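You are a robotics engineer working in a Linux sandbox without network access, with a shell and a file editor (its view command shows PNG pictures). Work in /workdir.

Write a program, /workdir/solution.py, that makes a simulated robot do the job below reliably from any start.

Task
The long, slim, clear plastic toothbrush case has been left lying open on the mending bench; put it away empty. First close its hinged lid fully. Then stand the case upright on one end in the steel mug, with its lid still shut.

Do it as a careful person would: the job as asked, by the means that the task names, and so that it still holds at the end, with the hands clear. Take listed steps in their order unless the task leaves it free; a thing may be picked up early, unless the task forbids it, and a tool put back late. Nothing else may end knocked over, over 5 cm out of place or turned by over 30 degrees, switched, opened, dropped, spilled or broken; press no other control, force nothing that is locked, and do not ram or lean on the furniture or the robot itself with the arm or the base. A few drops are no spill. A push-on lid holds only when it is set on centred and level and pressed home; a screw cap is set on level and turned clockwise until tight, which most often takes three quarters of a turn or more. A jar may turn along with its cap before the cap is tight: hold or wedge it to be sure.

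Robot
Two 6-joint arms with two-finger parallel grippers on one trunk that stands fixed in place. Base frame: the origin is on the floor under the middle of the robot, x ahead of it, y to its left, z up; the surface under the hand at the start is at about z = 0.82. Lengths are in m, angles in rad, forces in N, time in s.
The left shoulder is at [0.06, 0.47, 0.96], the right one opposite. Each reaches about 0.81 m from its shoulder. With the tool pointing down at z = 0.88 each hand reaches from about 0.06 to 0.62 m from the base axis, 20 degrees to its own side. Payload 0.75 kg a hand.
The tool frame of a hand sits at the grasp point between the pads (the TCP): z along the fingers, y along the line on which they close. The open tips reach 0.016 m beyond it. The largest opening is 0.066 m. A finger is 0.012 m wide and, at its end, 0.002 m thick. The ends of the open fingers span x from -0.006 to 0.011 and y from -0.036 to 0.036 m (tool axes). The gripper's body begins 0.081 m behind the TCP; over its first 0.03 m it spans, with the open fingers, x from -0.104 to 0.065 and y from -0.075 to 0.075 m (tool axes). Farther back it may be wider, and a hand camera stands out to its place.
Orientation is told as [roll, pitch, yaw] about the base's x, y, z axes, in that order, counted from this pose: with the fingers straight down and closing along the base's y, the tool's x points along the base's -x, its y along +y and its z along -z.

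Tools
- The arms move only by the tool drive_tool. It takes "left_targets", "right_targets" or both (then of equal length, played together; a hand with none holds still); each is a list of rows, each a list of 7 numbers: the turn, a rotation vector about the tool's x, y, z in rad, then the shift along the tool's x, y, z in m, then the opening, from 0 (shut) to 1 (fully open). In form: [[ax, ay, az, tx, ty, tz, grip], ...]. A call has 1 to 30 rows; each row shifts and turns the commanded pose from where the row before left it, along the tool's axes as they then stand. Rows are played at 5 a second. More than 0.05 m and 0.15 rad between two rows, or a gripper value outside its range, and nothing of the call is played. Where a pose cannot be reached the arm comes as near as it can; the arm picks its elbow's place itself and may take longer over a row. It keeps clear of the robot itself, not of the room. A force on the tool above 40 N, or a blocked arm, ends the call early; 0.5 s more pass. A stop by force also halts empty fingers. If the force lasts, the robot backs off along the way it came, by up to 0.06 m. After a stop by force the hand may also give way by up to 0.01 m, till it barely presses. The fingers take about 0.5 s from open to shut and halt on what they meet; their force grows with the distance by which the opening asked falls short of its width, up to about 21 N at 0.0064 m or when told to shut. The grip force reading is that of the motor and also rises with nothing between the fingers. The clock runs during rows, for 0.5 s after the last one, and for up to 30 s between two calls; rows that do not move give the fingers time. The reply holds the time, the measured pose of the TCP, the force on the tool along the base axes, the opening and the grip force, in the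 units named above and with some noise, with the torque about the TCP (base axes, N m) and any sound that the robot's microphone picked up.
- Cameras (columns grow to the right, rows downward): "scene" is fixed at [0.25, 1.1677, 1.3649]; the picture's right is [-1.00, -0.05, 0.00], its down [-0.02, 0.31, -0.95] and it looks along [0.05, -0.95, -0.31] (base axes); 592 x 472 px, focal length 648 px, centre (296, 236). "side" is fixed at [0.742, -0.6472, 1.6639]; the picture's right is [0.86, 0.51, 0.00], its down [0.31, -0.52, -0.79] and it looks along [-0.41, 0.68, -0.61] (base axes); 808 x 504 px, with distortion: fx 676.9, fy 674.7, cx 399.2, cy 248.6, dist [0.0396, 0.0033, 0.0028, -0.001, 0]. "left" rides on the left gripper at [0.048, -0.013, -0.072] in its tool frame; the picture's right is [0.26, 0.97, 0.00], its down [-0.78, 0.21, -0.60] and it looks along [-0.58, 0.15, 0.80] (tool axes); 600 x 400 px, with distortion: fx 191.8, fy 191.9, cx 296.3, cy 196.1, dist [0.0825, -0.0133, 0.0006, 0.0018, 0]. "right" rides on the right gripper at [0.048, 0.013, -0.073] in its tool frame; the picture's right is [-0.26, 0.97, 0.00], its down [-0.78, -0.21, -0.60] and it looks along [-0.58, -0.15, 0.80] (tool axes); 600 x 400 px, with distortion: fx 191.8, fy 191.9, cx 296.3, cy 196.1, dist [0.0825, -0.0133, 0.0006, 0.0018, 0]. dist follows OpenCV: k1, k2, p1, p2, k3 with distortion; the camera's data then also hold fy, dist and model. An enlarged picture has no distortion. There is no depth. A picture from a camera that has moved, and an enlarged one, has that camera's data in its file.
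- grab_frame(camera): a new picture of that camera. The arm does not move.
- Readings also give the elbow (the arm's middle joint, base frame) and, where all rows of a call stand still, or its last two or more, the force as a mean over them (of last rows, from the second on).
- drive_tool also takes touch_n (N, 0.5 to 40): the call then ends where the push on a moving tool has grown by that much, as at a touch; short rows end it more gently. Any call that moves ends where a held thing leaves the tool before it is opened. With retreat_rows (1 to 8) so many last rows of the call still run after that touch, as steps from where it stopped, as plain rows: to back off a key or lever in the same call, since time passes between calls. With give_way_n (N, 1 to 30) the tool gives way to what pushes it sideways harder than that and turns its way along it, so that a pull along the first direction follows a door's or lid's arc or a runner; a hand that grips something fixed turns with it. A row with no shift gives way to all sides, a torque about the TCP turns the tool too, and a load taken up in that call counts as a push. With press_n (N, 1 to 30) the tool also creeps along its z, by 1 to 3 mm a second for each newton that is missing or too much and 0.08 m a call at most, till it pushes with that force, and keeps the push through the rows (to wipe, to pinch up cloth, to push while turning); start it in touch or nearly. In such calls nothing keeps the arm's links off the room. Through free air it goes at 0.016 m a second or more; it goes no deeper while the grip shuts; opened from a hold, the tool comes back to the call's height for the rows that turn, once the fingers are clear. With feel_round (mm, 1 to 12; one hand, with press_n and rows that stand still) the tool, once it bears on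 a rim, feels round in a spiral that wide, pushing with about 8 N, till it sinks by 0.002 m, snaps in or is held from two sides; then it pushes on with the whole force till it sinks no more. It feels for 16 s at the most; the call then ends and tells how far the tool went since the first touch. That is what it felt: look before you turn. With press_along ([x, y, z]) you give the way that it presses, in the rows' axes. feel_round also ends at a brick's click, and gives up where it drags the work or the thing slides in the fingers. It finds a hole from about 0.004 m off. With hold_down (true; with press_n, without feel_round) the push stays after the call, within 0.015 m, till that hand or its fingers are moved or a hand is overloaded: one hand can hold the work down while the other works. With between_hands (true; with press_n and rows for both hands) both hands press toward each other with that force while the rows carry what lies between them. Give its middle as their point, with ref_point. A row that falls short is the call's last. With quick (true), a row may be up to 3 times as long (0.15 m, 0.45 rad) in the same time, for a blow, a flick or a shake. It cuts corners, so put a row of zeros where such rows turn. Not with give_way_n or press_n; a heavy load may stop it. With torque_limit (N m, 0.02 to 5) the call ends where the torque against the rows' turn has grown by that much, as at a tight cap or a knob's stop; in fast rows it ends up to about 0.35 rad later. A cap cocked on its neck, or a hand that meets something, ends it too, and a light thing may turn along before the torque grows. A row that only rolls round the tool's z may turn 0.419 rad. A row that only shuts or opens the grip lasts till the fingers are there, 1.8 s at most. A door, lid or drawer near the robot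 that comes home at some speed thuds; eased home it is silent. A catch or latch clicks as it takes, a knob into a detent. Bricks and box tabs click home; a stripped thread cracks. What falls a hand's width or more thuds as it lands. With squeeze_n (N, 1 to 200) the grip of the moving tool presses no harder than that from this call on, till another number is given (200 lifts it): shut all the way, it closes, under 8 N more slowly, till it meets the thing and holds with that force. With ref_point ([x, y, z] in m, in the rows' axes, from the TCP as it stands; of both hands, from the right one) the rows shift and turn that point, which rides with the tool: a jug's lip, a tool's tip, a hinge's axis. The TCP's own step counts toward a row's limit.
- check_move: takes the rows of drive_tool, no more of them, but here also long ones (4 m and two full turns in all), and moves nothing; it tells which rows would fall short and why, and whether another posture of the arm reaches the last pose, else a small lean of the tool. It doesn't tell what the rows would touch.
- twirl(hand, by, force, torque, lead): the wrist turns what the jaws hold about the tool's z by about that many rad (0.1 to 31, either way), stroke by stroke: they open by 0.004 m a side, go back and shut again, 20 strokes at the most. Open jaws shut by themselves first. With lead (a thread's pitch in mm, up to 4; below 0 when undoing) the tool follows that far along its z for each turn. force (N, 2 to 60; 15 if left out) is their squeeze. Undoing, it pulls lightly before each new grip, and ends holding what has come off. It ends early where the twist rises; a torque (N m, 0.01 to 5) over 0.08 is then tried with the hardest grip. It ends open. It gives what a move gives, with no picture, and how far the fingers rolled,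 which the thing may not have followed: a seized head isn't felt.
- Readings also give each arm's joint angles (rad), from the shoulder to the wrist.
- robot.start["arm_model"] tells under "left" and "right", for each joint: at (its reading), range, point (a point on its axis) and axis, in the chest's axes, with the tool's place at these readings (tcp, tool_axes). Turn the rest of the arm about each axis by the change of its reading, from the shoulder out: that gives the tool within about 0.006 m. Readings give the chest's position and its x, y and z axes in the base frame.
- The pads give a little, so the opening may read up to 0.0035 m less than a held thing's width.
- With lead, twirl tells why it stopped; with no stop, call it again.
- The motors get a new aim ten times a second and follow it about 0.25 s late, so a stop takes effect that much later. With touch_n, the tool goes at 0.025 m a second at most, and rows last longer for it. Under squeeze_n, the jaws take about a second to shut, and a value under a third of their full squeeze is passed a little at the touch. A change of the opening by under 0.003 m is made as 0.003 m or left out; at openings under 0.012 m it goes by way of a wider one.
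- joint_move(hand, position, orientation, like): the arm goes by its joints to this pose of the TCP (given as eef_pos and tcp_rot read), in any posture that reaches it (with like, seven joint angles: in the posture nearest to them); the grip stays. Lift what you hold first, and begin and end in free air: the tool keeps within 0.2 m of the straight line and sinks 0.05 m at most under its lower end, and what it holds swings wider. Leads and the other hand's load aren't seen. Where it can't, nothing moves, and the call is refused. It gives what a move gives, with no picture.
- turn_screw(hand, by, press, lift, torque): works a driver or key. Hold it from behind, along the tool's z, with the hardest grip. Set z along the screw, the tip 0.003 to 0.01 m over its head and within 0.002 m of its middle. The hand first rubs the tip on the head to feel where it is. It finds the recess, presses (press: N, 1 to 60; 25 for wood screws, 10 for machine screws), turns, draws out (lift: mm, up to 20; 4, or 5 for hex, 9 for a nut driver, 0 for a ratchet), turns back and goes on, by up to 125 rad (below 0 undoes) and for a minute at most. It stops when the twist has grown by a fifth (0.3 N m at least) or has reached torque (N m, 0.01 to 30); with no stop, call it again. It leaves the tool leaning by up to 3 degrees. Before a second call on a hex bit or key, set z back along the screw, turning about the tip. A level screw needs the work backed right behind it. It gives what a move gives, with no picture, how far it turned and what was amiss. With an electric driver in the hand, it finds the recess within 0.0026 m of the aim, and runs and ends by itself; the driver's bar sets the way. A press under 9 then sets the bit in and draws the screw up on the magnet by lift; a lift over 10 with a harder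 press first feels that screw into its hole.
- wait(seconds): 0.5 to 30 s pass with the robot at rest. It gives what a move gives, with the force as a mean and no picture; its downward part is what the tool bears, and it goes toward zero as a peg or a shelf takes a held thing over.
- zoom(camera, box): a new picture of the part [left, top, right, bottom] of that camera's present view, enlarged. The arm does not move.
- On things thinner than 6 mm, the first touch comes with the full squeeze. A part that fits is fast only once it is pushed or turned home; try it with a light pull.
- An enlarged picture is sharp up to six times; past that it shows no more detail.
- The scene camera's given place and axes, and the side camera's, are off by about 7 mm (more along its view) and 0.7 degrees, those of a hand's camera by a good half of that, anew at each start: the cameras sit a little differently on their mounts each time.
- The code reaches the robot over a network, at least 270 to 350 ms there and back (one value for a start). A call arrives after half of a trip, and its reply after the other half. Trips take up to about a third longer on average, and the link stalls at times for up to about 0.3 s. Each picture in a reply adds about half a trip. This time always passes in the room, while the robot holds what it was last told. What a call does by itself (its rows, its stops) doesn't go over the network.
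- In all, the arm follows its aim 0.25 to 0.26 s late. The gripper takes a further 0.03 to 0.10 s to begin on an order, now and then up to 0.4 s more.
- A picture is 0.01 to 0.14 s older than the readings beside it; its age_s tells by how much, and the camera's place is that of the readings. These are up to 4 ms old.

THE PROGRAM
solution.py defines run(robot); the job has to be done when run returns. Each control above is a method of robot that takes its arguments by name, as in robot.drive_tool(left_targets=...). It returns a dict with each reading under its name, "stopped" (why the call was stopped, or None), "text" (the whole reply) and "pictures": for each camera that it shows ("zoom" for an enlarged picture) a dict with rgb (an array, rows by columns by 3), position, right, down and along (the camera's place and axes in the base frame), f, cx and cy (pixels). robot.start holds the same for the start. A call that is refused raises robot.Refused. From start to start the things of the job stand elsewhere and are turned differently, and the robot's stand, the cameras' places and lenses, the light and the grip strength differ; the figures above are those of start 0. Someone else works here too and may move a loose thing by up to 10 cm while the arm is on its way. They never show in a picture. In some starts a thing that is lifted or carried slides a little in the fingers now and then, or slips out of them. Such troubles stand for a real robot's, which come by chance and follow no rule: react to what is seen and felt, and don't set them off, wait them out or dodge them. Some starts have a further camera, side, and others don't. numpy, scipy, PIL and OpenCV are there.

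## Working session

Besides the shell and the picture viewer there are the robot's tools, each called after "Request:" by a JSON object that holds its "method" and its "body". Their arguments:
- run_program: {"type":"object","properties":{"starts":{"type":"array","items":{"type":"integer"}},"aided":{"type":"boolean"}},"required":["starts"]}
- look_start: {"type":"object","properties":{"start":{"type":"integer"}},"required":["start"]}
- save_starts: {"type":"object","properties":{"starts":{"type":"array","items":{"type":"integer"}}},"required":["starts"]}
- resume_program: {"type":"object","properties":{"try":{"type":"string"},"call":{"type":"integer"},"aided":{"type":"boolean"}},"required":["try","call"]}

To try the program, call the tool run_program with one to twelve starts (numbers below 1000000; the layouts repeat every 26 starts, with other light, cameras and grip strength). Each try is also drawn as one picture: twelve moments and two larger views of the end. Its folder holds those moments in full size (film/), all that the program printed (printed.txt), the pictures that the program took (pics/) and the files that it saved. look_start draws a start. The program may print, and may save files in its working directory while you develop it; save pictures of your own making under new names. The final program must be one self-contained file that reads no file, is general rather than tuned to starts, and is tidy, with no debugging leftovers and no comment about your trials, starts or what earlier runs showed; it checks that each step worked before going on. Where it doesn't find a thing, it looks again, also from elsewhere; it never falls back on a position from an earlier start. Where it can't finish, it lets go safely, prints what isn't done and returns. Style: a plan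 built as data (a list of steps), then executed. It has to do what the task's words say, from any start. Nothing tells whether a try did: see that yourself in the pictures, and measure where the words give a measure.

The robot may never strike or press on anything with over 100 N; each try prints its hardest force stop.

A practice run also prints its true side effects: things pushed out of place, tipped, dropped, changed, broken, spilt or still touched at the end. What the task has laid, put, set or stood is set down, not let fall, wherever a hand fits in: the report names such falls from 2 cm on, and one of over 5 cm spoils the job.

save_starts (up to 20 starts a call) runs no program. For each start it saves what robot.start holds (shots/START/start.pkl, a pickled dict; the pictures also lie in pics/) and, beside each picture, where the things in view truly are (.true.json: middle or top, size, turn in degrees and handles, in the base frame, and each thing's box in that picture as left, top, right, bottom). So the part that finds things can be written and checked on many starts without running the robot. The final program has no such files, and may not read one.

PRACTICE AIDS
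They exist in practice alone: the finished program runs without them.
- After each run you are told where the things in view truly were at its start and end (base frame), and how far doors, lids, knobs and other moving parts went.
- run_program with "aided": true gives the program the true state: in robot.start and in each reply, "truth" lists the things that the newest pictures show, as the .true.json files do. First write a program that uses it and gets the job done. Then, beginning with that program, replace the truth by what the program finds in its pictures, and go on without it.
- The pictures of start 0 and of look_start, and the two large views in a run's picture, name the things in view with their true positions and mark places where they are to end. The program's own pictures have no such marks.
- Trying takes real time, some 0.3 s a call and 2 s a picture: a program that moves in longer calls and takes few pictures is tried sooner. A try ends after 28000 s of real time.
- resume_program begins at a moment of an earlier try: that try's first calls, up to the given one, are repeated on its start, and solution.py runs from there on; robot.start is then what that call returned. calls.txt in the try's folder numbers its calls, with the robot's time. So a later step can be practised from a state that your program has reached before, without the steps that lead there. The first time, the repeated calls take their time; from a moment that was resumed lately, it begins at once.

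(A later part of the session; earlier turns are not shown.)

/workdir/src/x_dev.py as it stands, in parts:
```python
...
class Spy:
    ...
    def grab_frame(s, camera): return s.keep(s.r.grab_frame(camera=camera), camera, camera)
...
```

View /workdir/runs/029_start4591/film.png

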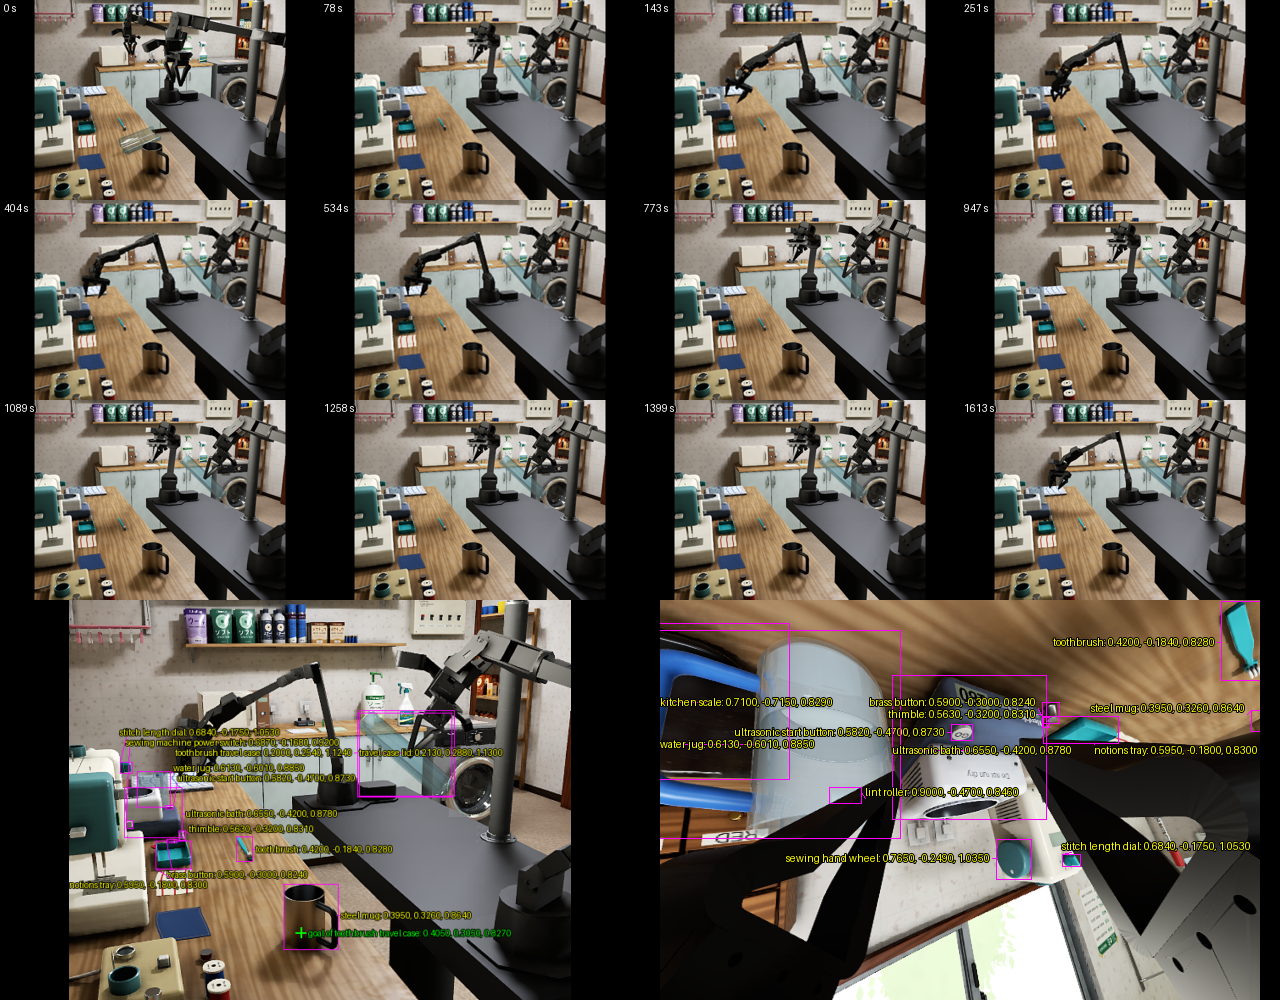

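View /workdir/runs/029_start4486/film.png

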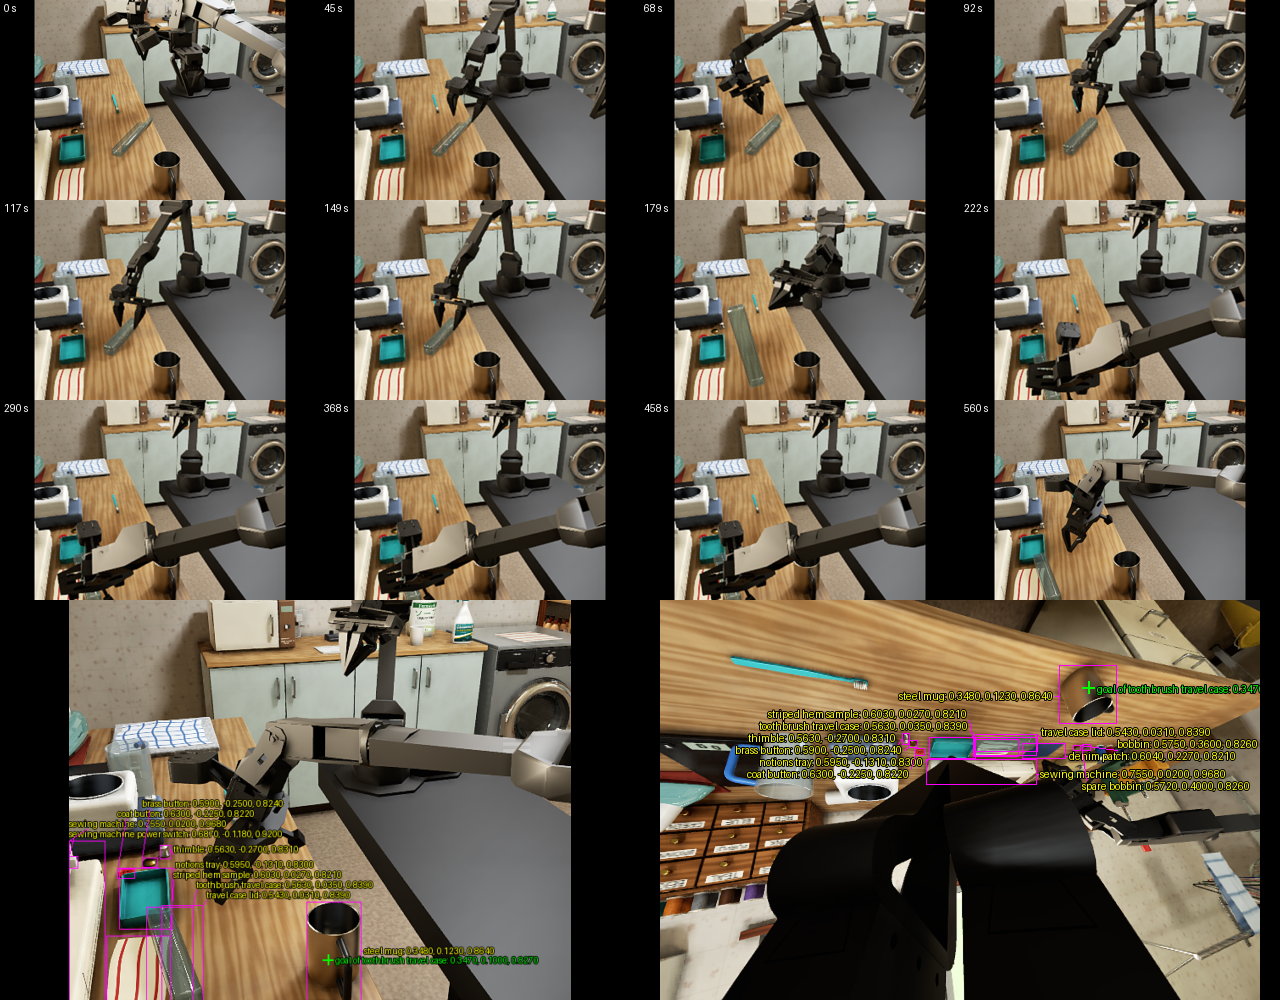

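```bash
cd /workdir && cat src/c_see.py
```

```text
# ---------------------------------------------------------------- pictures

def grid(*axes):
    return np.array(list(product(*axes)), float)


def blur(image, sigma):
    return cv2.GaussianBlur(image.astype(np.float32), (0, 0), sigma)


def ramp(value, low, high):
    return np.clip((value - low) / (high - low), 0, 1)


CELL = 0.003
XS, YS = np.arange(0.12, 0.75, CELL), np.arange(-0.85, 0.85, CELL)


def convolve(image, kernel):
    return cv2.filter2D(np.float32(image), -1, np.float32(kernel), borderType=cv2.BORDER_CONSTANT)


def finger_shapes(opening):
    """The two fingers as wedges, in the tool's frame."""
    wedge = np.vstack([grid((-0.001, 0.0095), [0], [0.015]), grid((-0.026, 0.0235), (0.0065, 0.034), [-0.058])])
    return [(wedge + [0, opening / 2, 0]) * [1, side, 1] for side in (-1, 1)]


class View:
    """A picture, freed of distortion, with its camera and what each pixel says about the wood.

    Its tint is a mix of the colour channels in which the wood's grain cancels,
    so that clear plastic stands out as a step above the bench's level.
    Shadows raise the tint too, but leave the wood as warm in colour as before.
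    """

    def __init__(self, picture, arm=None, shadows=True):
        self.camera, self.arm = camera_of(picture) + (arm.pose.R @ arm.skew if arm else 0), arm
        self.focal, self.centre = picture["f"], np.array([picture["cx"], picture["cy"]])
        rgb, seen = picture["rgb"], np.full(picture["rgb"].shape[:2], 255, np.uint8)
        if picture.get("dist") is not None:
            lens = np.array([[self.focal, 0, self.centre[0]], [0, picture["fy"], self.centre[1]], [0, 0, 1]])
            plain = np.array([[self.focal, 0, self.centre[0]], [0, self.focal, self.centre[1]], [0, 0, 1]])
            rgb, seen = (cv2.undistort(image, lens, np.array(picture["dist"]), None, plain) for image in (rgb, seen))
        for finger in finger_shapes(arm.opening) if arm else ():
            cv2.fillConvexPoly(seen, cv2.convexHull(self.project(arm.pose.place(finger)).round().astype(np.int32)), 0)
        self.seen = cv2.erode(seen, np.ones((5, 5), np.uint8)) == 255
        self.logs = red, green, blue = np.moveaxis(np.log(blur(rgb, 0.8) + 8), -1, 0)
        tint, sure = self.against_wood(self.on_bench() & (red - blue > 0.2) & (red > np.log(60)))
        light, warmth = (np.median(image[sure]) if sure.any() else 9.0 for image in (green, red - blue))
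        self.tint = tint = np.float32(np.minimum(tint, 0.7) * (1 - ramp(red, np.log(252), np.log(260))))
        tinted, warm = ramp(tint, 0.04, 0.09), shadows * (red - blue) / warmth
        self.wood = np.float32(np.maximum(1 - tinted, ramp(warm, 0.85, 1)) * self.seen)
        self.ground = np.float32(np.maximum(1 - ramp(tint, 0.05, 0.25), self.wood))
        self.clear = np.float32(tinted * ramp(green - light, -1.3, -0.9) * (1 - ramp(warm, 1, 1.15)) * self.seen)
        self.bare = np.float32((1 - tinted) * (red - blue > 0.55 * warmth) * self.seen)
        self.litter = self.seen & (np.maximum(green, blue) - red > 0.35)

    def on_bench(self):
        rows, columns = np.indices(self.seen.shape)
        rays = np.dstack([columns - self.centre[0], rows - self.centre[1], np.full(rows.shape, self.focal)])
        rays = rays @ self.camera.R.T
        ahead = self.camera.p[0] + rays[..., 0] * (TABLE - self.camera.p[2]) / np.minimum(rays[..., 2], -1e-3)
        return self.seen & (ahead > 0.28) & (ahead < 0.6) & (rays[..., 2] < 0)

    def against_wood(self, wood):
        """The grain-free mix, less its level on the wood round about; and the pixels that are surely wood."""
        red, green, blue = self.logs
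        if wood.sum() < 500:
            return np.ones_like(red), np.zeros_like(wood)
        tint = green - red / 0.65
        wood = wood & (tint < np.percentile(tint[wood], 40) + 0.12)
        inner = cv2.erode(wood.astype(np.uint8), np.ones((9, 9), np.uint8)) > 0
        if inner.sum() > 500:
            grain_red, grain_green = ((channel - blur(channel, 3))[inner] for channel in (red, green))
            tint = green - red / np.clip(grain_red @ grain_green / (grain_green @ grain_green), 0.5, 0.8)
        level = usual = np.percentile(tint[wood], 45)
        for slack in (0.07, 0.05, 0.04):
            weight = np.float32(self.seen & (np.abs(tint - level + 0.04) < slack + 0.04) & (red - blue > 0.15))
            sums = [cv2.resize(blur(cv2.resize(image, None, fx=0.25, fy=0.25, interpolation=cv2.INTER_AREA), 6),
                               red.shape[::-1]) for image in (weight * (tint - usual), weight)]
            level = usual + sums[0] / (sums[1] + 0.01)
        return tint - level, wood

    def project(self, points):
        local = (points - self.camera.p) @ self.camera.R
        return self.centre + self.focal * local[..., :2] / np.maximum(local[..., 2:], 0.005)

    def sample(self, image, pixels):
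        return ndimage.map_coordinates(image, np.moveaxis(pixels[..., ::-1], -1, 0), np.float32, order=1)

    def from_above(self, images, z, xs=XS, ys=YS):
        """The images as they fall on a level grid at height z."""
        pixels = self.project(np.stack(np.broadcast_arrays(xs[:, None], ys, z), -1))
        return [self.sample(image, pixels) for image in images]

    def pixels_across(self, length, point):
        return length * self.focal / norm(point - self.camera.p)


# ---------------------------------------------------------------- outlines

def silhouette(view, frames, shapes):
    """Points on the outline of some convex shapes: their shape, their place on it and the outward normal."""
    corners = [view.project(frame.place(shape)).astype(np.float32) for frame, shape in zip(frames, shapes)]
    hulls = [cv2.convexHull(pixels, returnPoints=False)[:, 0] for pixels in corners]
    found = []
    for part, (shape, pixels, hull) in enumerate(zip(shapes, corners, hulls)):
        for a, b in zip(hull, np.roll(hull, -1)):
            run = pixels[b] - pixels[a]
            count = int(min(norm(run) / 2.5, norm(shape[b] - shape[a]) / 0.004) + 0.7)
            for share in (np.arange(count) + 0.5) / max(count, 1):
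                found.append([part, *(shape[a] + share * (shape[b] - shape[a])), *(run[::-1] * [1, -1] / norm(run))])
    found = np.array(found).reshape(-1, 6)
    parts, points, normals = found[:, 0].astype(int), found[:, 1:4], found[:, 4:]
    beyond = view.project(Pose.stack(frames)[parts].place(points[:, None])[:, 0]) + 3 * normals
    outer = [all(cv2.pointPolygonTest(pixels[hull], pixel.tolist(), False) < 0 for pixels, hull in zip(corners, hulls))
             for pixel in beyond]
    return parts[outer], points[outer], normals[outer]


def mounting_error(view):
    """How far a hand's camera sits from its stated place, along the tool's axes, by where the dark fingers show."""
    tool, light, error = view.arm.pose, np.exp(view.logs).mean(0), np.zeros(3)
    _, points, normals = silhouette(view, [tool, tool], finger_shapes(view.arm.opening))
    points, normals = tool.place(points[points[:, 2] > -0.026]), normals[points[:, 2] > -0.026]
    for step, count, gap in ((0.002, 10, 3), (0.0008, 4, 1), (0.0003, 3, 1)):
        errors = error + step * grid(*[range(-count, count + 1)] * 3)
        pixels = view.project(points - errors[:, None])
        contrast = view.sample(light, pixels + gap * normals) - view.sample(light, pixels - gap * normals)
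        error = errors[np.tanh(contrast / 60).mean(1).argmax()]
    return error @ tool.R


def nearest_steps(view, pixels, normals, reach):
    """How far out along each normal the tint steps down to bare wood, and how clearly it does."""
    offsets = np.arange(-reach - 4, reach + 4.1, 0.5)
    lines = pixels[:, None] + offsets[:, None] * normals[:, None]
    tint, seen, clear, ground = (view.sample(image, lines) for image in (view.tint, view.seen, view.clear, view.ground))
    fall = tint[:, 6:-10] - tint[:, 10:-6]
    peak = fall >= ndimage.maximum_filter1d(fall, 5, axis=1)
    bare = np.maximum(ground[:, 13:-3], ground[:, 16:])
    worth = ramp(fall, 0.01, 0.06) * peak * bare * seen[:, 12:-4] * clear[:, 5:-11]
    best = (worth * (1 - 0.4 * (offsets[8:-8] / reach) ** 2)).argmax(1)
    return offsets[8:-8][best], worth[np.arange(len(best)), best]


def fit_outline(view, frames_of, shapes, start, spread, reach):
    """Move a model onto the outline of the clear plastic.

    Gives the share of the outline in view that agrees, the model's numbers,
    and the share of the whole outline that agrees.
    """
    start, spread = np.asarray(start, float), np.asarray(spread, float)
    change = np.zeros(len(start))

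    def pixels_of(change):
        frames = Pose.stack(frames_of(start + change * spread))[part]
        return view.project(frames.place(points[:, None])[:, 0])

    reach = np.clip(reach, 4, 30)
    for reach in (reach, 0.7 * reach + 1, 0.3 * reach + 2, 3, None):
        part, points, normals = silhouette(view, frames_of(start + change * spread), shapes)
        if len(part) < 8:
            return 0.0, start, 0.0
        pixels = pixels_of(change)
        offsets, worth = nearest_steps(view, pixels, normals, reach or 1.5)
        if reach is None or worth.sum() < 4:
            break
        goal, softness = (normals * pixels).sum(1) + offsets, max(1.0, reach / 5)
        for _ in range(4):
            misses = (normals * pixels_of(change)).sum(1) - goal
            slopes = np.column_stack([(normals * pixels_of(change + 0.01 * unit)).sum(1) - goal - misses
                                      for unit in np.eye(len(start))]) / 0.01
            weights = 0.4 * worth / (softness ** 2 + misses ** 2)
            change = change - np.linalg.solve(slopes.T * weights @ slopes + np.eye(len(start)),
                                              slopes.T * weights @ misses + change)
    shown = view.sample(view.seen, pixels + 4 * normals) * view.sample(view.seen, pixels - 4 * normals) > 0.9
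    outside = np.max([view.sample(view.wood, pixels + out * normals) for out in (3, 5)], 0)
    inside = view.sample(view.bare, pixels - 2.5 * normals)
    votes, strain = (np.sqrt(worth) * (0.3 + 0.7 * outside) - 2 * inside)[shown].sum(), 0.004 * change @ change
    return votes / max(shown.sum(), 0.35 * len(part)) - strain, start + change * spread, votes / len(part) - strain


# ---------------------------------------------------------------- the case

def rounded_box(height):
    quarter = np.array([[LENGTH / 2, WIDTH / 2 - 0.005], [LENGTH / 2 - 0.0015, WIDTH / 2 - 0.0015],
                        [LENGTH / 2 - 0.005, WIDTH / 2]])
    return np.array([[*(corner * signs), z] for corner in quarter for signs in grid((-1, 1), (-1, 1))
                     for z in (0, height)])


@dataclass(frozen=True)
class Case:
    """The case on the bench. Its frame lies under the middle of its lower part, with the hinge towards +y.

    The lower part is the tray, or the lid if the case has tipped over; the other part is the flap.
    """

    x: float
    y: float
    yaw: float
    opening: float
    bottom: float = TRAY
    z: float = TABLE
    roll: float = 0.0
    pitch: float = 0.0

    @property
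    def flap(self):
        return TRAY + LID - self.bottom

    @property
    def tipping(self):
        """The roll, if it is more than an error of the camera's reading."""
        return self.roll * (self.roll < -8 * DEG)

    @property
    def frame(self):
        return Pose([self.x, self.y, self.z], rz(self.yaw))

    @property
    def middle(self):
        return np.mean([part.p[:2] for part in self.parts()], 0)

    def centred(self, x, y, yaw):
        turned = replace(self, x=0.0, y=0.0, yaw=yaw)
        return replace(turned, x=x - turned.middle[0], y=y - turned.middle[1])

    def at(self, frame):
        return replace(self, x=frame.p[0], y=frame.p[1], z=frame.p[2], yaw=np.arctan2(frame.R[1, 0], frame.R[0, 0]))

    def shifted(self, along, aside):
        return self.at(self.frame @ Pose([along, aside, 0]))

    def parts(self):
        """The frames of the lower part and the flap, as they appear to a camera that is read slightly askew."""
        lower = self.frame @ Pose(R=rx(self.roll) @ ry(self.pitch))
        return [lower, lower @ Pose([0, WIDTH / 2, self.bottom], rx(-self.opening)) @ Pose([0, -WIDTH / 2, 0])]


def fit_case(view, guess, slack, hinge=0.0):
    """The case near a guess that may be off by `slack` metres and, in its hinge, by `hinge` radians."""
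    names = ("x", "y", "yaw", "opening", "z", "roll", "pitch")
    guess = replace(guess, pitch=0.0)
    heave = 0.004 + 0.03 * norm((guess.frame.p - view.camera.p)[:2])

    def case_of(numbers):
        case = replace(guess, **dict(zip(names, numbers)))
        z = np.clip(case.z, TABLE - 2.2 * heave, TABLE + 2.2 * heave)
        return replace(case, opening=max(case.opening, 0.0), z=z)

    agreement, numbers, evidence = fit_outline(
        view, lambda numbers: case_of(numbers).parts(), [rounded_box(guess.bottom), rounded_box(guess.flap)],
        [getattr(guess, name) for name in names], [slack, slack, 6 * slack, hinge, heave, 0.04, 0.04],
        view.pixels_across(slack, guess.frame.p))
    return agreement, case_of(numbers), evidence


def refit_case(view, guess, slack, hinge=0.0):
    """The same, tried from several places, since an outline easily settles on the long sides alone."""

    def best_of(seeds):
        return max((fit_case(view, seed, slack, hinge) for seed in seeds),
                   key=lambda fit: 0.25 * fit[0] + 0.75 * fit[2] - 1.2 * norm(fit[1].frame.p - guess.frame.p))[:2]

    _, case = best_of([guess.shifted(0, aside) for aside in (0, -slack, slack)]
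                      + [replace(guess, opening=guess.opening + 1.5 * hinge)])
    along = (case.frame.inverse() @ guess.frame).p[0]
    case = replace(guess, x=case.x, y=case.y, yaw=case.yaw, opening=case.opening)
    return best_of(case.shifted(along + shift, 0) for shift in (0, -0.018, 0.018, -0.04, 0.04))


def streaks(view, count):
    """The likeliest places and directions of a long clear thing with wood on both sides."""
    clear, wood = view.from_above([view.clear, view.wood], TABLE + 0.018)
    scores, yaws = [], np.arange(0, 180, 7.5) * DEG
    for yaw in yaws:
        along, across = np.tensordot(rz(-yaw)[:2, :2], np.mgrid[-45:46, -45:46] * CELL, 1)

        def mean(image, middle, half):
            patch = (np.abs(along - middle[0]) < half[0]) & (np.abs(across - middle[1]) < half[1])
            return convolve(image, patch / patch.sum())

        left, right = (np.maximum(mean(wood, (0, side * 0.031), (0.08, 0.004)) * 0.9,
                                  mean(wood, (0, side * 0.05), (0.08, 0.005))) for side in (-1, 1))
        ends = sum(mean(wood, (side * 0.12, 0), (0.008, 0.014)) for side in (-1, 1))
        core = mean(clear, (0, 0), (0.088, 0.012)) + 0.2 * mean(clear, (0, 0), (0.097, 0.024))
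        scores.append(core ** 4 * (np.minimum(left, right) + 0.2 * (left + right) + 0.3 * ends))
    best, found = np.max(scores, 0) * ((XS > 0.22) & (XS < 0.62))[:, None], []
    for _ in range(count):
        i, j = np.unravel_index(best.argmax(), best.shape)
        if best[i, j] < 0.15:
            break
        found.append((XS[i], YS[j], yaws[np.argmax([score[i, j] for score in scores])]))
        best[np.hypot(XS[:, None] - XS[i], YS - YS[j]) < 0.05] = 0
    return found


POSTURES = [Case(0, 0, 0, WIDE), Case(0, 0, 0, 55 * DEG), Case(0, 0, 0, 0.0),
            Case(0, 0, 0, WIDE, LID, TABLE + 0.005, -15 * DEG), Case(0, 0, 0, 55 * DEG, LID)]


def find_case(view, expected, postures=POSTURES):
    """The case that agrees best with a picture, in the expected posture unless another is clearly better."""

    def fit(fitter, guess):
        agreement, case = fitter(view, guess, 0.02, min(guess.opening, 12 * DEG))[:2]
        turned = np.cos(case.yaw - expected.yaw) < 0 and expected.opening < FOLDED
        possible = 0.2 < case.x < BACK_LIMIT and case.opening < 135 * DEG
        return agreement - 0.1 * turned - (not possible), case, guess

    def polished(postures, places, count):
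        guesses = [posture.centred(x, y, yaw + end)
                   for posture, (x, y, yaw), end in product(postures, places, (0, np.pi))]
        fits = sorted((fit(fit_case, guess) for guess in guesses), key=lambda fit: -fit[0])[:count]
        return [fit(refit_case, replace(guess, x=case.x, y=case.y, yaw=case.yaw))[:2] for _, case, guess in fits]

    places = streaks(view, 2)
    nearby = [(*expected.shifted(0, aside).middle, expected.yaw) for aside in np.arange(-3, 4) * 0.025]
    fits = polished([expected], places + nearby, 4)
    agreement, case = max(fits, key=lambda fit: fit[0])
    if agreement < 0.75:
        others = polished(postures, places + [(*case.middle, case.yaw)], 3)
        fits += [(agreement - 0.17, case) for agreement, case in others if agreement > 0.68]
    return max(fits, key=lambda fit: fit[0])


def consensus(fits, dead_ends=()):
    """The case that most cameras agree on, at the mean of their places, and how much speaks for it."""
    weights = np.array([max(agreement, 0.01) ** 2 for agreement, _ in fits])
    middles = np.array([case.middle for _, case in fits])
    shares = weights * (norm(middles[:, None] - middles) < 0.07)
    support = shares.sum(1) - [0.5 * sum(norm(middle - end) < 0.05 for end in dead_ends) for middle in middles]
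    best = (support + weights).argmax()
    case = fits[best][1]
    return support[best], case.centred(*np.average(middles, 0, shares[best]), case.yaw)


def best_posture(views, fits, case, expected):
    """The case at this place, in the posture that agrees best with all the views that show it there."""
    shown = [(view, seen) for view, (_, seen) in zip(views, fits) if norm(seen.middle - case.middle) < 0.07]

    def support(posture, end):
        agreements = [refit_case(view, posture.centred(*seen.middle, case.yaw + end), 0.02,
                                 min(posture.opening, 4 * DEG))[0] for view, seen in shown]
        score = np.mean(np.square(np.maximum(agreements, 0)))
        return (max(score, 0.5) + 0.1 if posture is expected else score) - 0.04 * bool(end)

    posture, end = max(product([expected, *POSTURES], (0, np.pi)), key=lambda option: support(*option))
    return posture.centred(*case.middle, case.yaw + end)


def fit_held(view, tool, grip):
    """Where the tool really is in the frame of the shut case that it holds, if it was thought to be at `grip`."""

    def slid(numbers):
        return Pose(grip.p + numbers[:3], turn(numbers[3:]) @ grip.R)

    fits = [fit_outline(view, lambda numbers: [tool @ slid(numbers).inverse()], [rounded_box(TRAY + LID)],
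                        [along, 0, out, 0, swing, 0], [0.012, 0.002, 0.006, 0.03, 0.08, 0.03], 25)
            for along, out, swing in product((0, -0.025, 0.025), (0, 0.013, 0.026), (0, -0.15, 0.15, -0.3, 0.3))]
    agreement, numbers, _ = max(fits, key=lambda fit: fit[0] - 0.4 * abs(fit[1][4]) - 3 * norm(fit[1][:3]))
    return agreement, slid(numbers)


class Bench:
    """What the hand cameras show of the bench: how far ahead it begins and where it is bare."""

    def __init__(self, views, case):
        maps = np.array([view.from_above([view.bare, view.litter], TABLE) for view in views])
        wood, litter = maps.max(0) > 0.5
        cells = case.frame.inverse().place(np.stack(np.broadcast_arrays(XS[:, None], YS, case.z), -1))
        wood |= (np.abs(cells[..., 0]) < LENGTH / 2 + 0.03) & (np.abs(cells[..., 1]) < 0.06) & (XS[:, None] > 0.3)
        self.free = ndimage.binary_closing(wood, iterations=2) & ~ndimage.binary_dilation(litter, iterations=5)
        fronts = [ndimage.uniform_filter(bare, 9)[:, np.abs(YS) < 0.3] > 0.45 for bare in maps[:2, 0]]
        self.edge = np.clip(max(np.percentile(XS[front.argmax(0)], 40) for front in fronts), 0.29, 0.35)

    def bare(self, points):
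        """The share of these points that lie on bare wood or in the case's own place."""
        cells = (points[..., :2].reshape(-1, 2) - [XS[0], YS[0]]) / CELL
        return ndimage.map_coordinates(self.free, cells.T, float, order=0).mean()


# ---------------------------------------------------------------- the mug

RIM, STANDING = TABLE + MUG_HEIGHT, TABLE + LENGTH + 0.01


def rims(view, z, xs=XS, ys=YS):
    """For each cell of a level grid, how well the edges round it line up to the mug's rim."""
    cell = xs[1] - xs[0]
    seen, *colours = view.from_above([view.seen, *view.logs], z, xs, ys)
    seen = cv2.erode(seen, np.ones((5, 5))) > 0.9
    slopes = [np.gradient(blur(colour, max(0.5, 0.0007 / cell))) for colour in colours]
    edges = np.mean([(along + 1j * across) ** 2 for along, across in slopes], 0)
    edges *= seen / (np.abs(edges) + (33 * cell) ** 2)
    steps = np.arange(-int(0.04 / cell), int(0.04 / cell) + 1) * cell
    offsets = steps[:, None] + 1j * steps
    ring = np.exp(-0.5 * ((np.abs(offsets) - MUG_RADIUS + 0.001) / max(0.0012, 0.6 * cell)) ** 2)
    ring /= ring.sum()
    radial = ring * np.exp(2j * np.angle(offsets))
    aligned = convolve(edges.real, radial.real) + convolve(edges.imag, radial.imag)
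    return aligned / np.maximum(convolve(seen, ring), 0.7)


def find_mug(views):
    """Where most cameras see a rim, and by how much that place leads the next."""
    votes = sum(blur(ndimage.maximum_filter(ramp(rims(view, RIM), 0.25, 0.7), 13 if view.arm else 9), 2)
                for view in views)
    votes *= ((XS > 0.25) & (XS < 0.62))[:, None]
    i, j = np.unravel_index(votes.argmax(), votes.shape)
    return votes[i, j] - votes[np.hypot(XS[:, None] - XS[i], YS - YS[j]) > 0.06].max(), np.array([XS[i], YS[j], RIM])


def fit_rim(view, guess, slack):
    """The middle of the rim, within `slack` metres of a guess, and how clearly it shows."""
    xs, ys = (middle + np.arange(-slack - 0.04, slack + 0.04, 0.001) for middle in guess[:2])
    fits = []
    for z in RIM + np.arange(-0.016, 0.017, 0.004):
        score = rims(view, z, xs, ys)[40:-40, 40:-40]
        i, j = np.unravel_index(score.argmax(), score.shape)
        fits.append((score[i, j] - 200 * (z - RIM) ** 2, np.array([xs[40 + i], ys[40 + j], z])))
    return max(fits, key=lambda fit: fit[0])


def mouth_tint(view, rim):
    """How blue-green the mug's mouth looks, as it does with the case in it. Not a number if the rim does not show."""
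    clarity, rim = fit_rim(view, rim, 0.04)
    pixels = view.project(rim + grid(*[np.linspace(-0.012, 0.012, 5)] * 2, [0]))
    red, green, blue = (np.exp(view.sample(channel, pixels)) for channel in view.logs)
    return np.median((green + blue) / 2 - red) if clarity > 0.42 and view.sample(view.seen, pixels).all() else np.nan


def lies_apart(views, rim):
    """Whether several cameras see the shut case on the bench, other than in line with the mug."""
    fits = []
    for view in views:
        agreement, case = find_case(view, POSTURES[2], postures=[])
        sight = np.linspace(view.camera.p, case.frame.p, 100)
        fits.append((agreement * (norm(sight[:, :2] - rim[:2]).min() > 0.05), case))
    return consensus(fits)[0] > 1.1
```

```bash
cd /workdir && cat src/x_dev.py; cat tu.py; cat > solution.py <<'E'
def run(robot):
    print(robot.start["text"])
    print({k: v for k, v in robot.start.items() if k not in ("text", "pictures", "arm_model", "truth")})
    for cam in ("left", "scene", "side"):
        robot.grab_frame(camera=cam)
E
```

```text
import pickle, time, traceback
np.set_printoptions(precision=4, suppress=True, linewidth=200)
wrap = lambda a: (a + np.pi) % (2 * np.pi) - np.pi
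class DEV:
    T = {}; log = []; out = open('trace.txt', 'w'); step = ''; job = None
def upd(r):
    for t in r.get('truth') or []: DEV.T[t['name']] = t
def say(*a): DEV.out.write(' '.join(map(str, a)) + '\n'); DEV.out.flush()
I = lambda v: '[' + ' '.join('%.0f' % x for x in v) + ']'
def show(c): return '%.3f %.3f z%+.0f y%.0f op%.0f b%d r%.0f p%.0f'%(c.x,c.y,1000*(c.z-TABLE),wrap(c.yaw)/DEG,c.opening/DEG,c.bottom*1000,c.roll/DEG,c.pitch/DEG)
def state():
    c = DEV.T.get('toothbrush travel case'); l = DEV.T.get('travel case lid'); m = DEV.T.get('steel mug')
    return '| %s y%s t%s lid %s mug %s' % (I(1000 * np.array(c['centre'])), c.get('yaw'), c.get('tilt'), l and l['now'], m and I(1000 * (m['centre'][:2] + 0.023 * rz(m['yaw'] * DEG)[:2, 0]))) if c else ''
_follow = Arm.follow
def follow(s, path, **k):
    try: _follow(s, path, **k)
    finally:
        r = s.reading; upd(r)
        extra = [x for x in r['text'].split('\n') if not x.startswith(('left', 'right', 'time', 'chest')) or 'reach' in x]
        say('  ', r['time'], s.name[0], len(path), I(1000 * s.pose.p), 'lag', I(1000 * s.lag), 'F', I(s.force), 'w', s.opening, state(), extra or '')
Arm.follow = follow
_jump = Arm.jump
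def jump(s, pose):
    _jump(s, pose); say('   JUMP', s.name[0], I(1000 * pose.p), '->', I(1000 * s.pose.p), s.reading['text'].split('\n')[0][:80])
Arm.jump = jump
class Spy:
    def __init__(s, robot): s.r = robot
    def __getattr__(s, k): return getattr(s.r, k)
    def keep(s, q, cam, key):
        upd(q); j = DEV.job; a = [a for a in j.arms if a.name == cam]
        DEV.log.append(dict(tag=DEV.step, cam=cam, zoom=key == 'zoom', pic=q['pictures'][key], T=dict(DEV.T), reading={k: v for k, v in (a[0].reading if a else {}).items() if k not in ('pictures', 'truth')},
                            case=vars(j.case).copy(), skew=a[0].skew.copy() if a else np.zeros(3), rim=j.planner.rim, grip=j.grip and (j.grip.p, j.grip.R)))
        return q
    def grab_frame(s, camera): return s.keep(s.r.grab_frame(camera=camera), camera, camera)
    def zoom(s, camera, box): return s.keep(s.r.zoom(camera=camera, box=box), camera, 'zoom')
def spy(name, text):
    f = globals()[name]
    def g(*a, **k):
        t = time.process_time(); r = f(*a, **k); say(' #%d' % (len(DEV.log) - 1), name, text(r, *a), '%.1fs' % (time.process_time() - t)); return r
    globals()[name] = g
spy('find_case', lambda r, *a: '%.2f %s' % (r[0], show(r[1])))
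spy('mouth_tint', lambda r, *a: '%.0f' % r)
spy('mounting_error', lambda r, *a: 1000 * r)
spy('best_posture', lambda r, *a: show(r))
spy('consensus', lambda r, *a: '%.2f %s' % (r[0], show(r[1])))
spy('find_mug', lambda r, *a: '%.2f %s' % r)
spy('fit_rim', lambda r, *a: '%.2f %s' % r)
spy('fit_held', lambda r, v, t, g: '%.2f end moved %s' % (r[0], I(1000 * ((g @ r[1].inverse()).place(np.array([[.097, 0, .0165]]))[0] - [.097, 0, .0165]))))
_track = Job.track
def track(s, hinge):
    global refit_case
    f = refit_case
    def g(*a): r = f(*a); say(' #%d' % (len(DEV.log) - 1), 'track %.2f' % r[0], show(r[1])); return r
    refit_case = g
    try: _track(s, hinge)
    finally: refit_case = f
Job.track = track
def wrapped(step):
    def action(job):
        DEV.step, DEV.job = step.name, job; say(step.name.upper())
        try: step.action(job)
        except Setback as e: say('SETBACK', e); raise
        except Exception: say('SETBACK', traceback.format_exc()); raise
    return step._replace(action=action)
PLAN = [wrapped(step) for step in PLAN]
_run = run
def run(robot):
    upd(robot.start)
    try: _run(Spy(robot))
    except Exception: print(traceback.format_exc()[-1200:])
    finally: pickle.dump(DEV.log, open('log.pkl', 'wb'))
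from tv import *
import json
MOUNT={}
def upic(run,name):
    p=json.load(open(f'runs/{run}/pics/{name}.json')); p['rgb']=cv2.imread(f'runs/{run}/pics/{name}.png')[...,::-1].copy(); return p
class UA:
    def __init__(s,pose,opening,skew): s.pose,s.opening,s.skew=pose,opening,skew
def mount(cam):
    if cam not in MOUNT:
        st=pickle.load(open('shots/0/start.pkl','rb'))
        pose=Pose(st[cam+'_eef_pos'],Rotation.from_euler('xyz',st[cam+'_tcp_rot']).as_matrix()@TOOL_DOWN)
        MOUNT[cam]=pose.inverse()@camera_of(st['pictures'][cam])
    return MOUNT[cam]
SK={}
def uview(run,name,opening=0.066,skew=None):
    cam=name.split('_')[1]; p=upic(run,name); arm=None
    if cam in('left','right'):
        if skew is None:
            if (run,cam) not in SK: SK[run,cam]=mounting_error(uview(run,{'left':'002_left','right':'003_right'}[cam],0.066,np.zeros(3)))
            skew=SK[run,cam]
        arm=UA(camera_of(p)@mount(cam).inverse(),opening,skew)
    v=View(p,arm); im=np.ascontiguousarray(p['rgb'][...,::-1])
    if p.get('dist') is not None:
        im=cv2.undistort(im,np.array([[p['f'],0,p['cx']],[0,p['fy'],p['cy']],[0,0,1]]),np.array(p['dist']),None,np.array([[p['f'],0,p['cx']],[0,p['f'],p['cy']],[0,0,1]]))
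    v.im=im; return v
```

Request:
{"method": "resume_program", "body": {"try": "029_start4591", "call": 26, "aided": true}}

```text
start 4591: the program ran to its end; ended at 70 s after 3 calls; force stops 0; side effects: brush case lid is still touched; picture: runs/031_start4591/film.png
truly, at the start (base frame, m): travel case lid middle [0.403, 0.077, 0.856], turned to 110.0 degrees (shut 0.0, open 110.0); toothbrush travel case middle [0.387, 0.106, 0.831], turned -151.0 degrees; steel mug middle [0.395, 0.326, 0.864], turned -66.0 degrees; ultrasonic start button middle [0.582, -0.47, 0.873], slid to -0.0 (shut 0.0, open 0.003); bobbin middle [0.575, 0.31, 0.826], turned 90.0 degrees; spare bobbin middle [0.572, 0.35, 0.826], turned 90.0 degrees; thread spool middle [0.575, 0.42, 0.845], turned 90.0 degrees; thread tension dial middle [0.689, 0.105, 1.058], turned to 90.0 degrees (shut 0.0, open 180.0); thread spool middle [0.575, 0.47, 0.845], turned 90.0 degrees; bobbin winder switch middle [0.642, 0.387, 0.872], slid to 0.0 (shut 0.0, open 0.014); denim patch middle [0.604, 0.177, 0.821], its own corners [[0.558, 0.239, 0.821], [0.563, 0.119, 0.822], [0.647, 0.116, 0.821], [0.642, 0.236, 0.821]], 100% lying open; water jug middle [0.613, -0.601, 0.885], turned -110.0 degrees; sewing start button middle [0.697, 0.098, 1.01], slid to -0.0 (shut 0.0, open 0.003); thimble middle [0.563, -0.32, 0.831], turned 90.0 degrees
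truly, at the end (base frame, m): travel case lid middle [0.443, 0.133, 0.862], turned to 60.7 degrees (shut 0.0, open 110.0); toothbrush travel case middle [0.436, 0.149, 0.831], turned -156.0 degrees; steel mug middle [0.395, 0.326, 0.864], turned -66.0 degrees; denim patch middle [0.604, 0.177, 0.821], its own corners [[0.558, 0.239, 0.821], [0.563, 0.119, 0.822], [0.647, 0.116, 0.821], [0.642, 0.236, 0.821]], 100% lying open; bobbin middle [0.575, 0.31, 0.826], turned 90.0 degrees; striped hem sample middle [0.603, -0.023, 0.821], its own corners [[0.57, 0.047, 0.822], [0.561, -0.082, 0.822], [0.634, -0.093, 0.821], [0.643, 0.037, 0.821]], 100% lying open; spare bobbin middle [0.572, 0.35, 0.826], turned 90.0 degrees; sewing start button middle [0.697, 0.098, 1.01], slid to -0.0 (shut 0.0, open 0.003); needle bar middle [0.726, 0.092, 0.959], slid to 0.0 (shut 0.0, open 0.01); thread spool middle [0.575, 0.42, 0.845], turned 90.0 degrees; thread tension dial middle [0.689, 0.105, 1.058], turned to 90.0 degrees (shut 0.0, open 180.0); toothbrush middle [0.42, -0.184, 0.828], turned 90.0 degrees; bobbin winder switch middle [0.642, 0.387, 0.872], slid to 0.0 (shut 0.0, open 0.014); winder chuck middle [0.695, 0.34, 0.869], turned to 0.0 degrees (shut 0.0, open 360.0); presser foot lever middle [0.754, 0.138, 0.983], slid to 0.0 (shut 0.0, open 0.014); bobbin winder middle [0.675, 0.38, 0.858], turned -90.0 degrees
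truly, parts that move: travel case lid turns from 0 (shut) to 110 (open) degrees: 110 at the start, 60.6 to 110 on the way, 60.7 at the end; ultrasonic start button slides from 0 (shut) to 3 (open) mm: -0 at the start, -0 to -0 on the way, -0 at the end; thread tension dial turns from 0 (shut) to 180 (open) degrees: 90 at the start, 90 to 90 on the way, 90 at the end; bobbin winder switch slides from 0 (shut) to 14 (open) mm: 0 at the start, 0 to 0 on the way, 0 at the end; sewing start button slides from 0 (shut) to 3 (open) mm: -0 at the start, -0 to -0 on the way, -0 at the end; needle bar slides from 0 (shut) to 10 (open) mm: 0 at the start, 0 to 0 on the way, 0 at the end; presser foot lever slides from 0 (shut) to 14 (open) mm: 0 at the start, 0 to 0 on the way, 0 at the end; sewing machine power switch slides from 0 (shut) to 14 (open) mm: 0 at the start, 0 to 0 on the way, 0 at the end
time: 68.0
left_eef_pos: [0.4355, 0.1473, 0.8735]
left_tcp_rot: [0.747, 0.251, -2.449]
left_contact_force: [9.9, -10.4, -6.0]
left_torque: [0.06, -0.06, 0.47]
left_grip_width: 0.0101
left_finger_force: 33.2
left_joint angles: [0.749, 0.298, 0.0, 2.066, -1.553, 0.094, -0.286]
left_elbow: [0.1661, 0.371, 1.2289]
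left hand out of reach, approached as far as the arm can: row 11 (row 11: the arm can't take that pose from this posture; short by 0.003 m and 0.07 rad)
right_eef_pos: [0.2099, -0.3001, 1.1397]
right_tcp_rot: [-0.002, -0.564, 0.522]
right_contact_force: [-0.6, 0.3, 0.1]
right_torque: [0.03, 0.0, -0.05]
right_grip_width: 0.0
right_finger_force: 24.6
right_joint angles: [1.115, -0.737, 0.0, 2.016, -0.311, 1.389, 0.576]
right_elbow: [-0.009, -0.611, 1.222]
left joints allow a turn about the tool's z of: [2.967, -3.316]
chest position: [0.0, 0.0001, 0.96]
chest axes: [[1.0, 0.0, 0.0], [0.0, 1.0, 0.0], [0.0, 0.0, 1.0]]
{'stopped': None, 'time': 68.0, 'left_eef_pos': [0.4355, 0.1473, 0.8735], 'left_tcp_rot': [0.747, 0.251, -2.449], 'left_contact_force': [9.9, -10.4, -6.0], 'left_torque': [0.06, -0.06, 0.47], 'left_grip_width': 0.0101, 'left_finger_force': 33.2, 'left_joint angles': [0.749, 0.298, 0.0, 2.066, -1.553, 0.094, -0.286], 'left_elbow': [0.1661, 0.371, 1.2289], 'left hand out of reach, approached as far as the arm can': "row 11 (row 11: the arm can't take that pose from this posture; short by 0.003 m and 0.07 rad)", 'right_eef_pos': [0.2099, -0.3001, 1.1397], 'right_tcp_rot': [-0.002, -0.564, 0.522], 'right_contact_force': [-0.6, 0.3, 0.1], 'right_torque': [0.03, 0.0, -0.05], 'right_grip_width': 0.0, 'right_finger_force': 24.6, 'right_joint angles': [1.115, -0.737, 0.0, 2.016, -0.311, 1.389, 0.576], 'right_elbow': [-0.009, -0.611, 1.222], "left joints allow a turn about the tool's z of": [2.967, -3.316], 'chest position': [0.0, 0.0001, 0.96], 'chest axes': [[1.0, 0.0, 0.0], [0.0, 1.0, 0.0], [0.0, 0.0, 1.0]]}
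```

```bash
cd /workdir && python - <<'E'
import pickle,json,os
print(os.path.exists('shots/4591'))
E
cat pics.py; python - <<'E'
import cv2,numpy as np
ims=[cv2.imread(f'/workdir/runs/029_start4591/pics/{n}.png') for n in ('015_left','018_left','020_left','022_left','025_left','027_left')]
cv2.imwrite('/workdir/v/a.png',np.vstack([np.hstack(ims[:3]),np.hstack(ims[3:])]))
E
ls runs/029_start4591/pics | grep png | head -30
```

```text
False
from tv import *
L=load(sys.argv[1]); idx=[int(i) for i in sys.argv[2].split(',')]
mont([bgr(L[i]) for i in idx],'v/a.png',4,0.75,['%d %s'%(i,L[i]['tag']) for i in idx])
000_left.png
000_right.png
000_scene.png
000_side.png
002_left.png
003_right.png
009_scene.png
010_right.png
011_left.png
012_side.png
015_left.png
018_left.png
020_left.png
022_left.png
025_left.png
027_left.png
039_scene.png
040_right.png
041_left.png
042_side.png
045_left.png
049_right.png
053_left.png
057_right.png
061_right.png
063_right.png
066_right.png
069_right.png
074_scene.png
075_right.png
```

Request:
{"method": "save_starts", "body": {"starts": [4591,4486]}}

```text
shots/4591: start.pkl, pics/000_scene.true.json, pics/000_right.true.json, pics/000_left.true.json, pics/000_side.true.json
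shots/4486: start.pkl, pics/000_scene.true.json, pics/000_right.true.json, pics/000_left.true.json, pics/000_side.true.json
```

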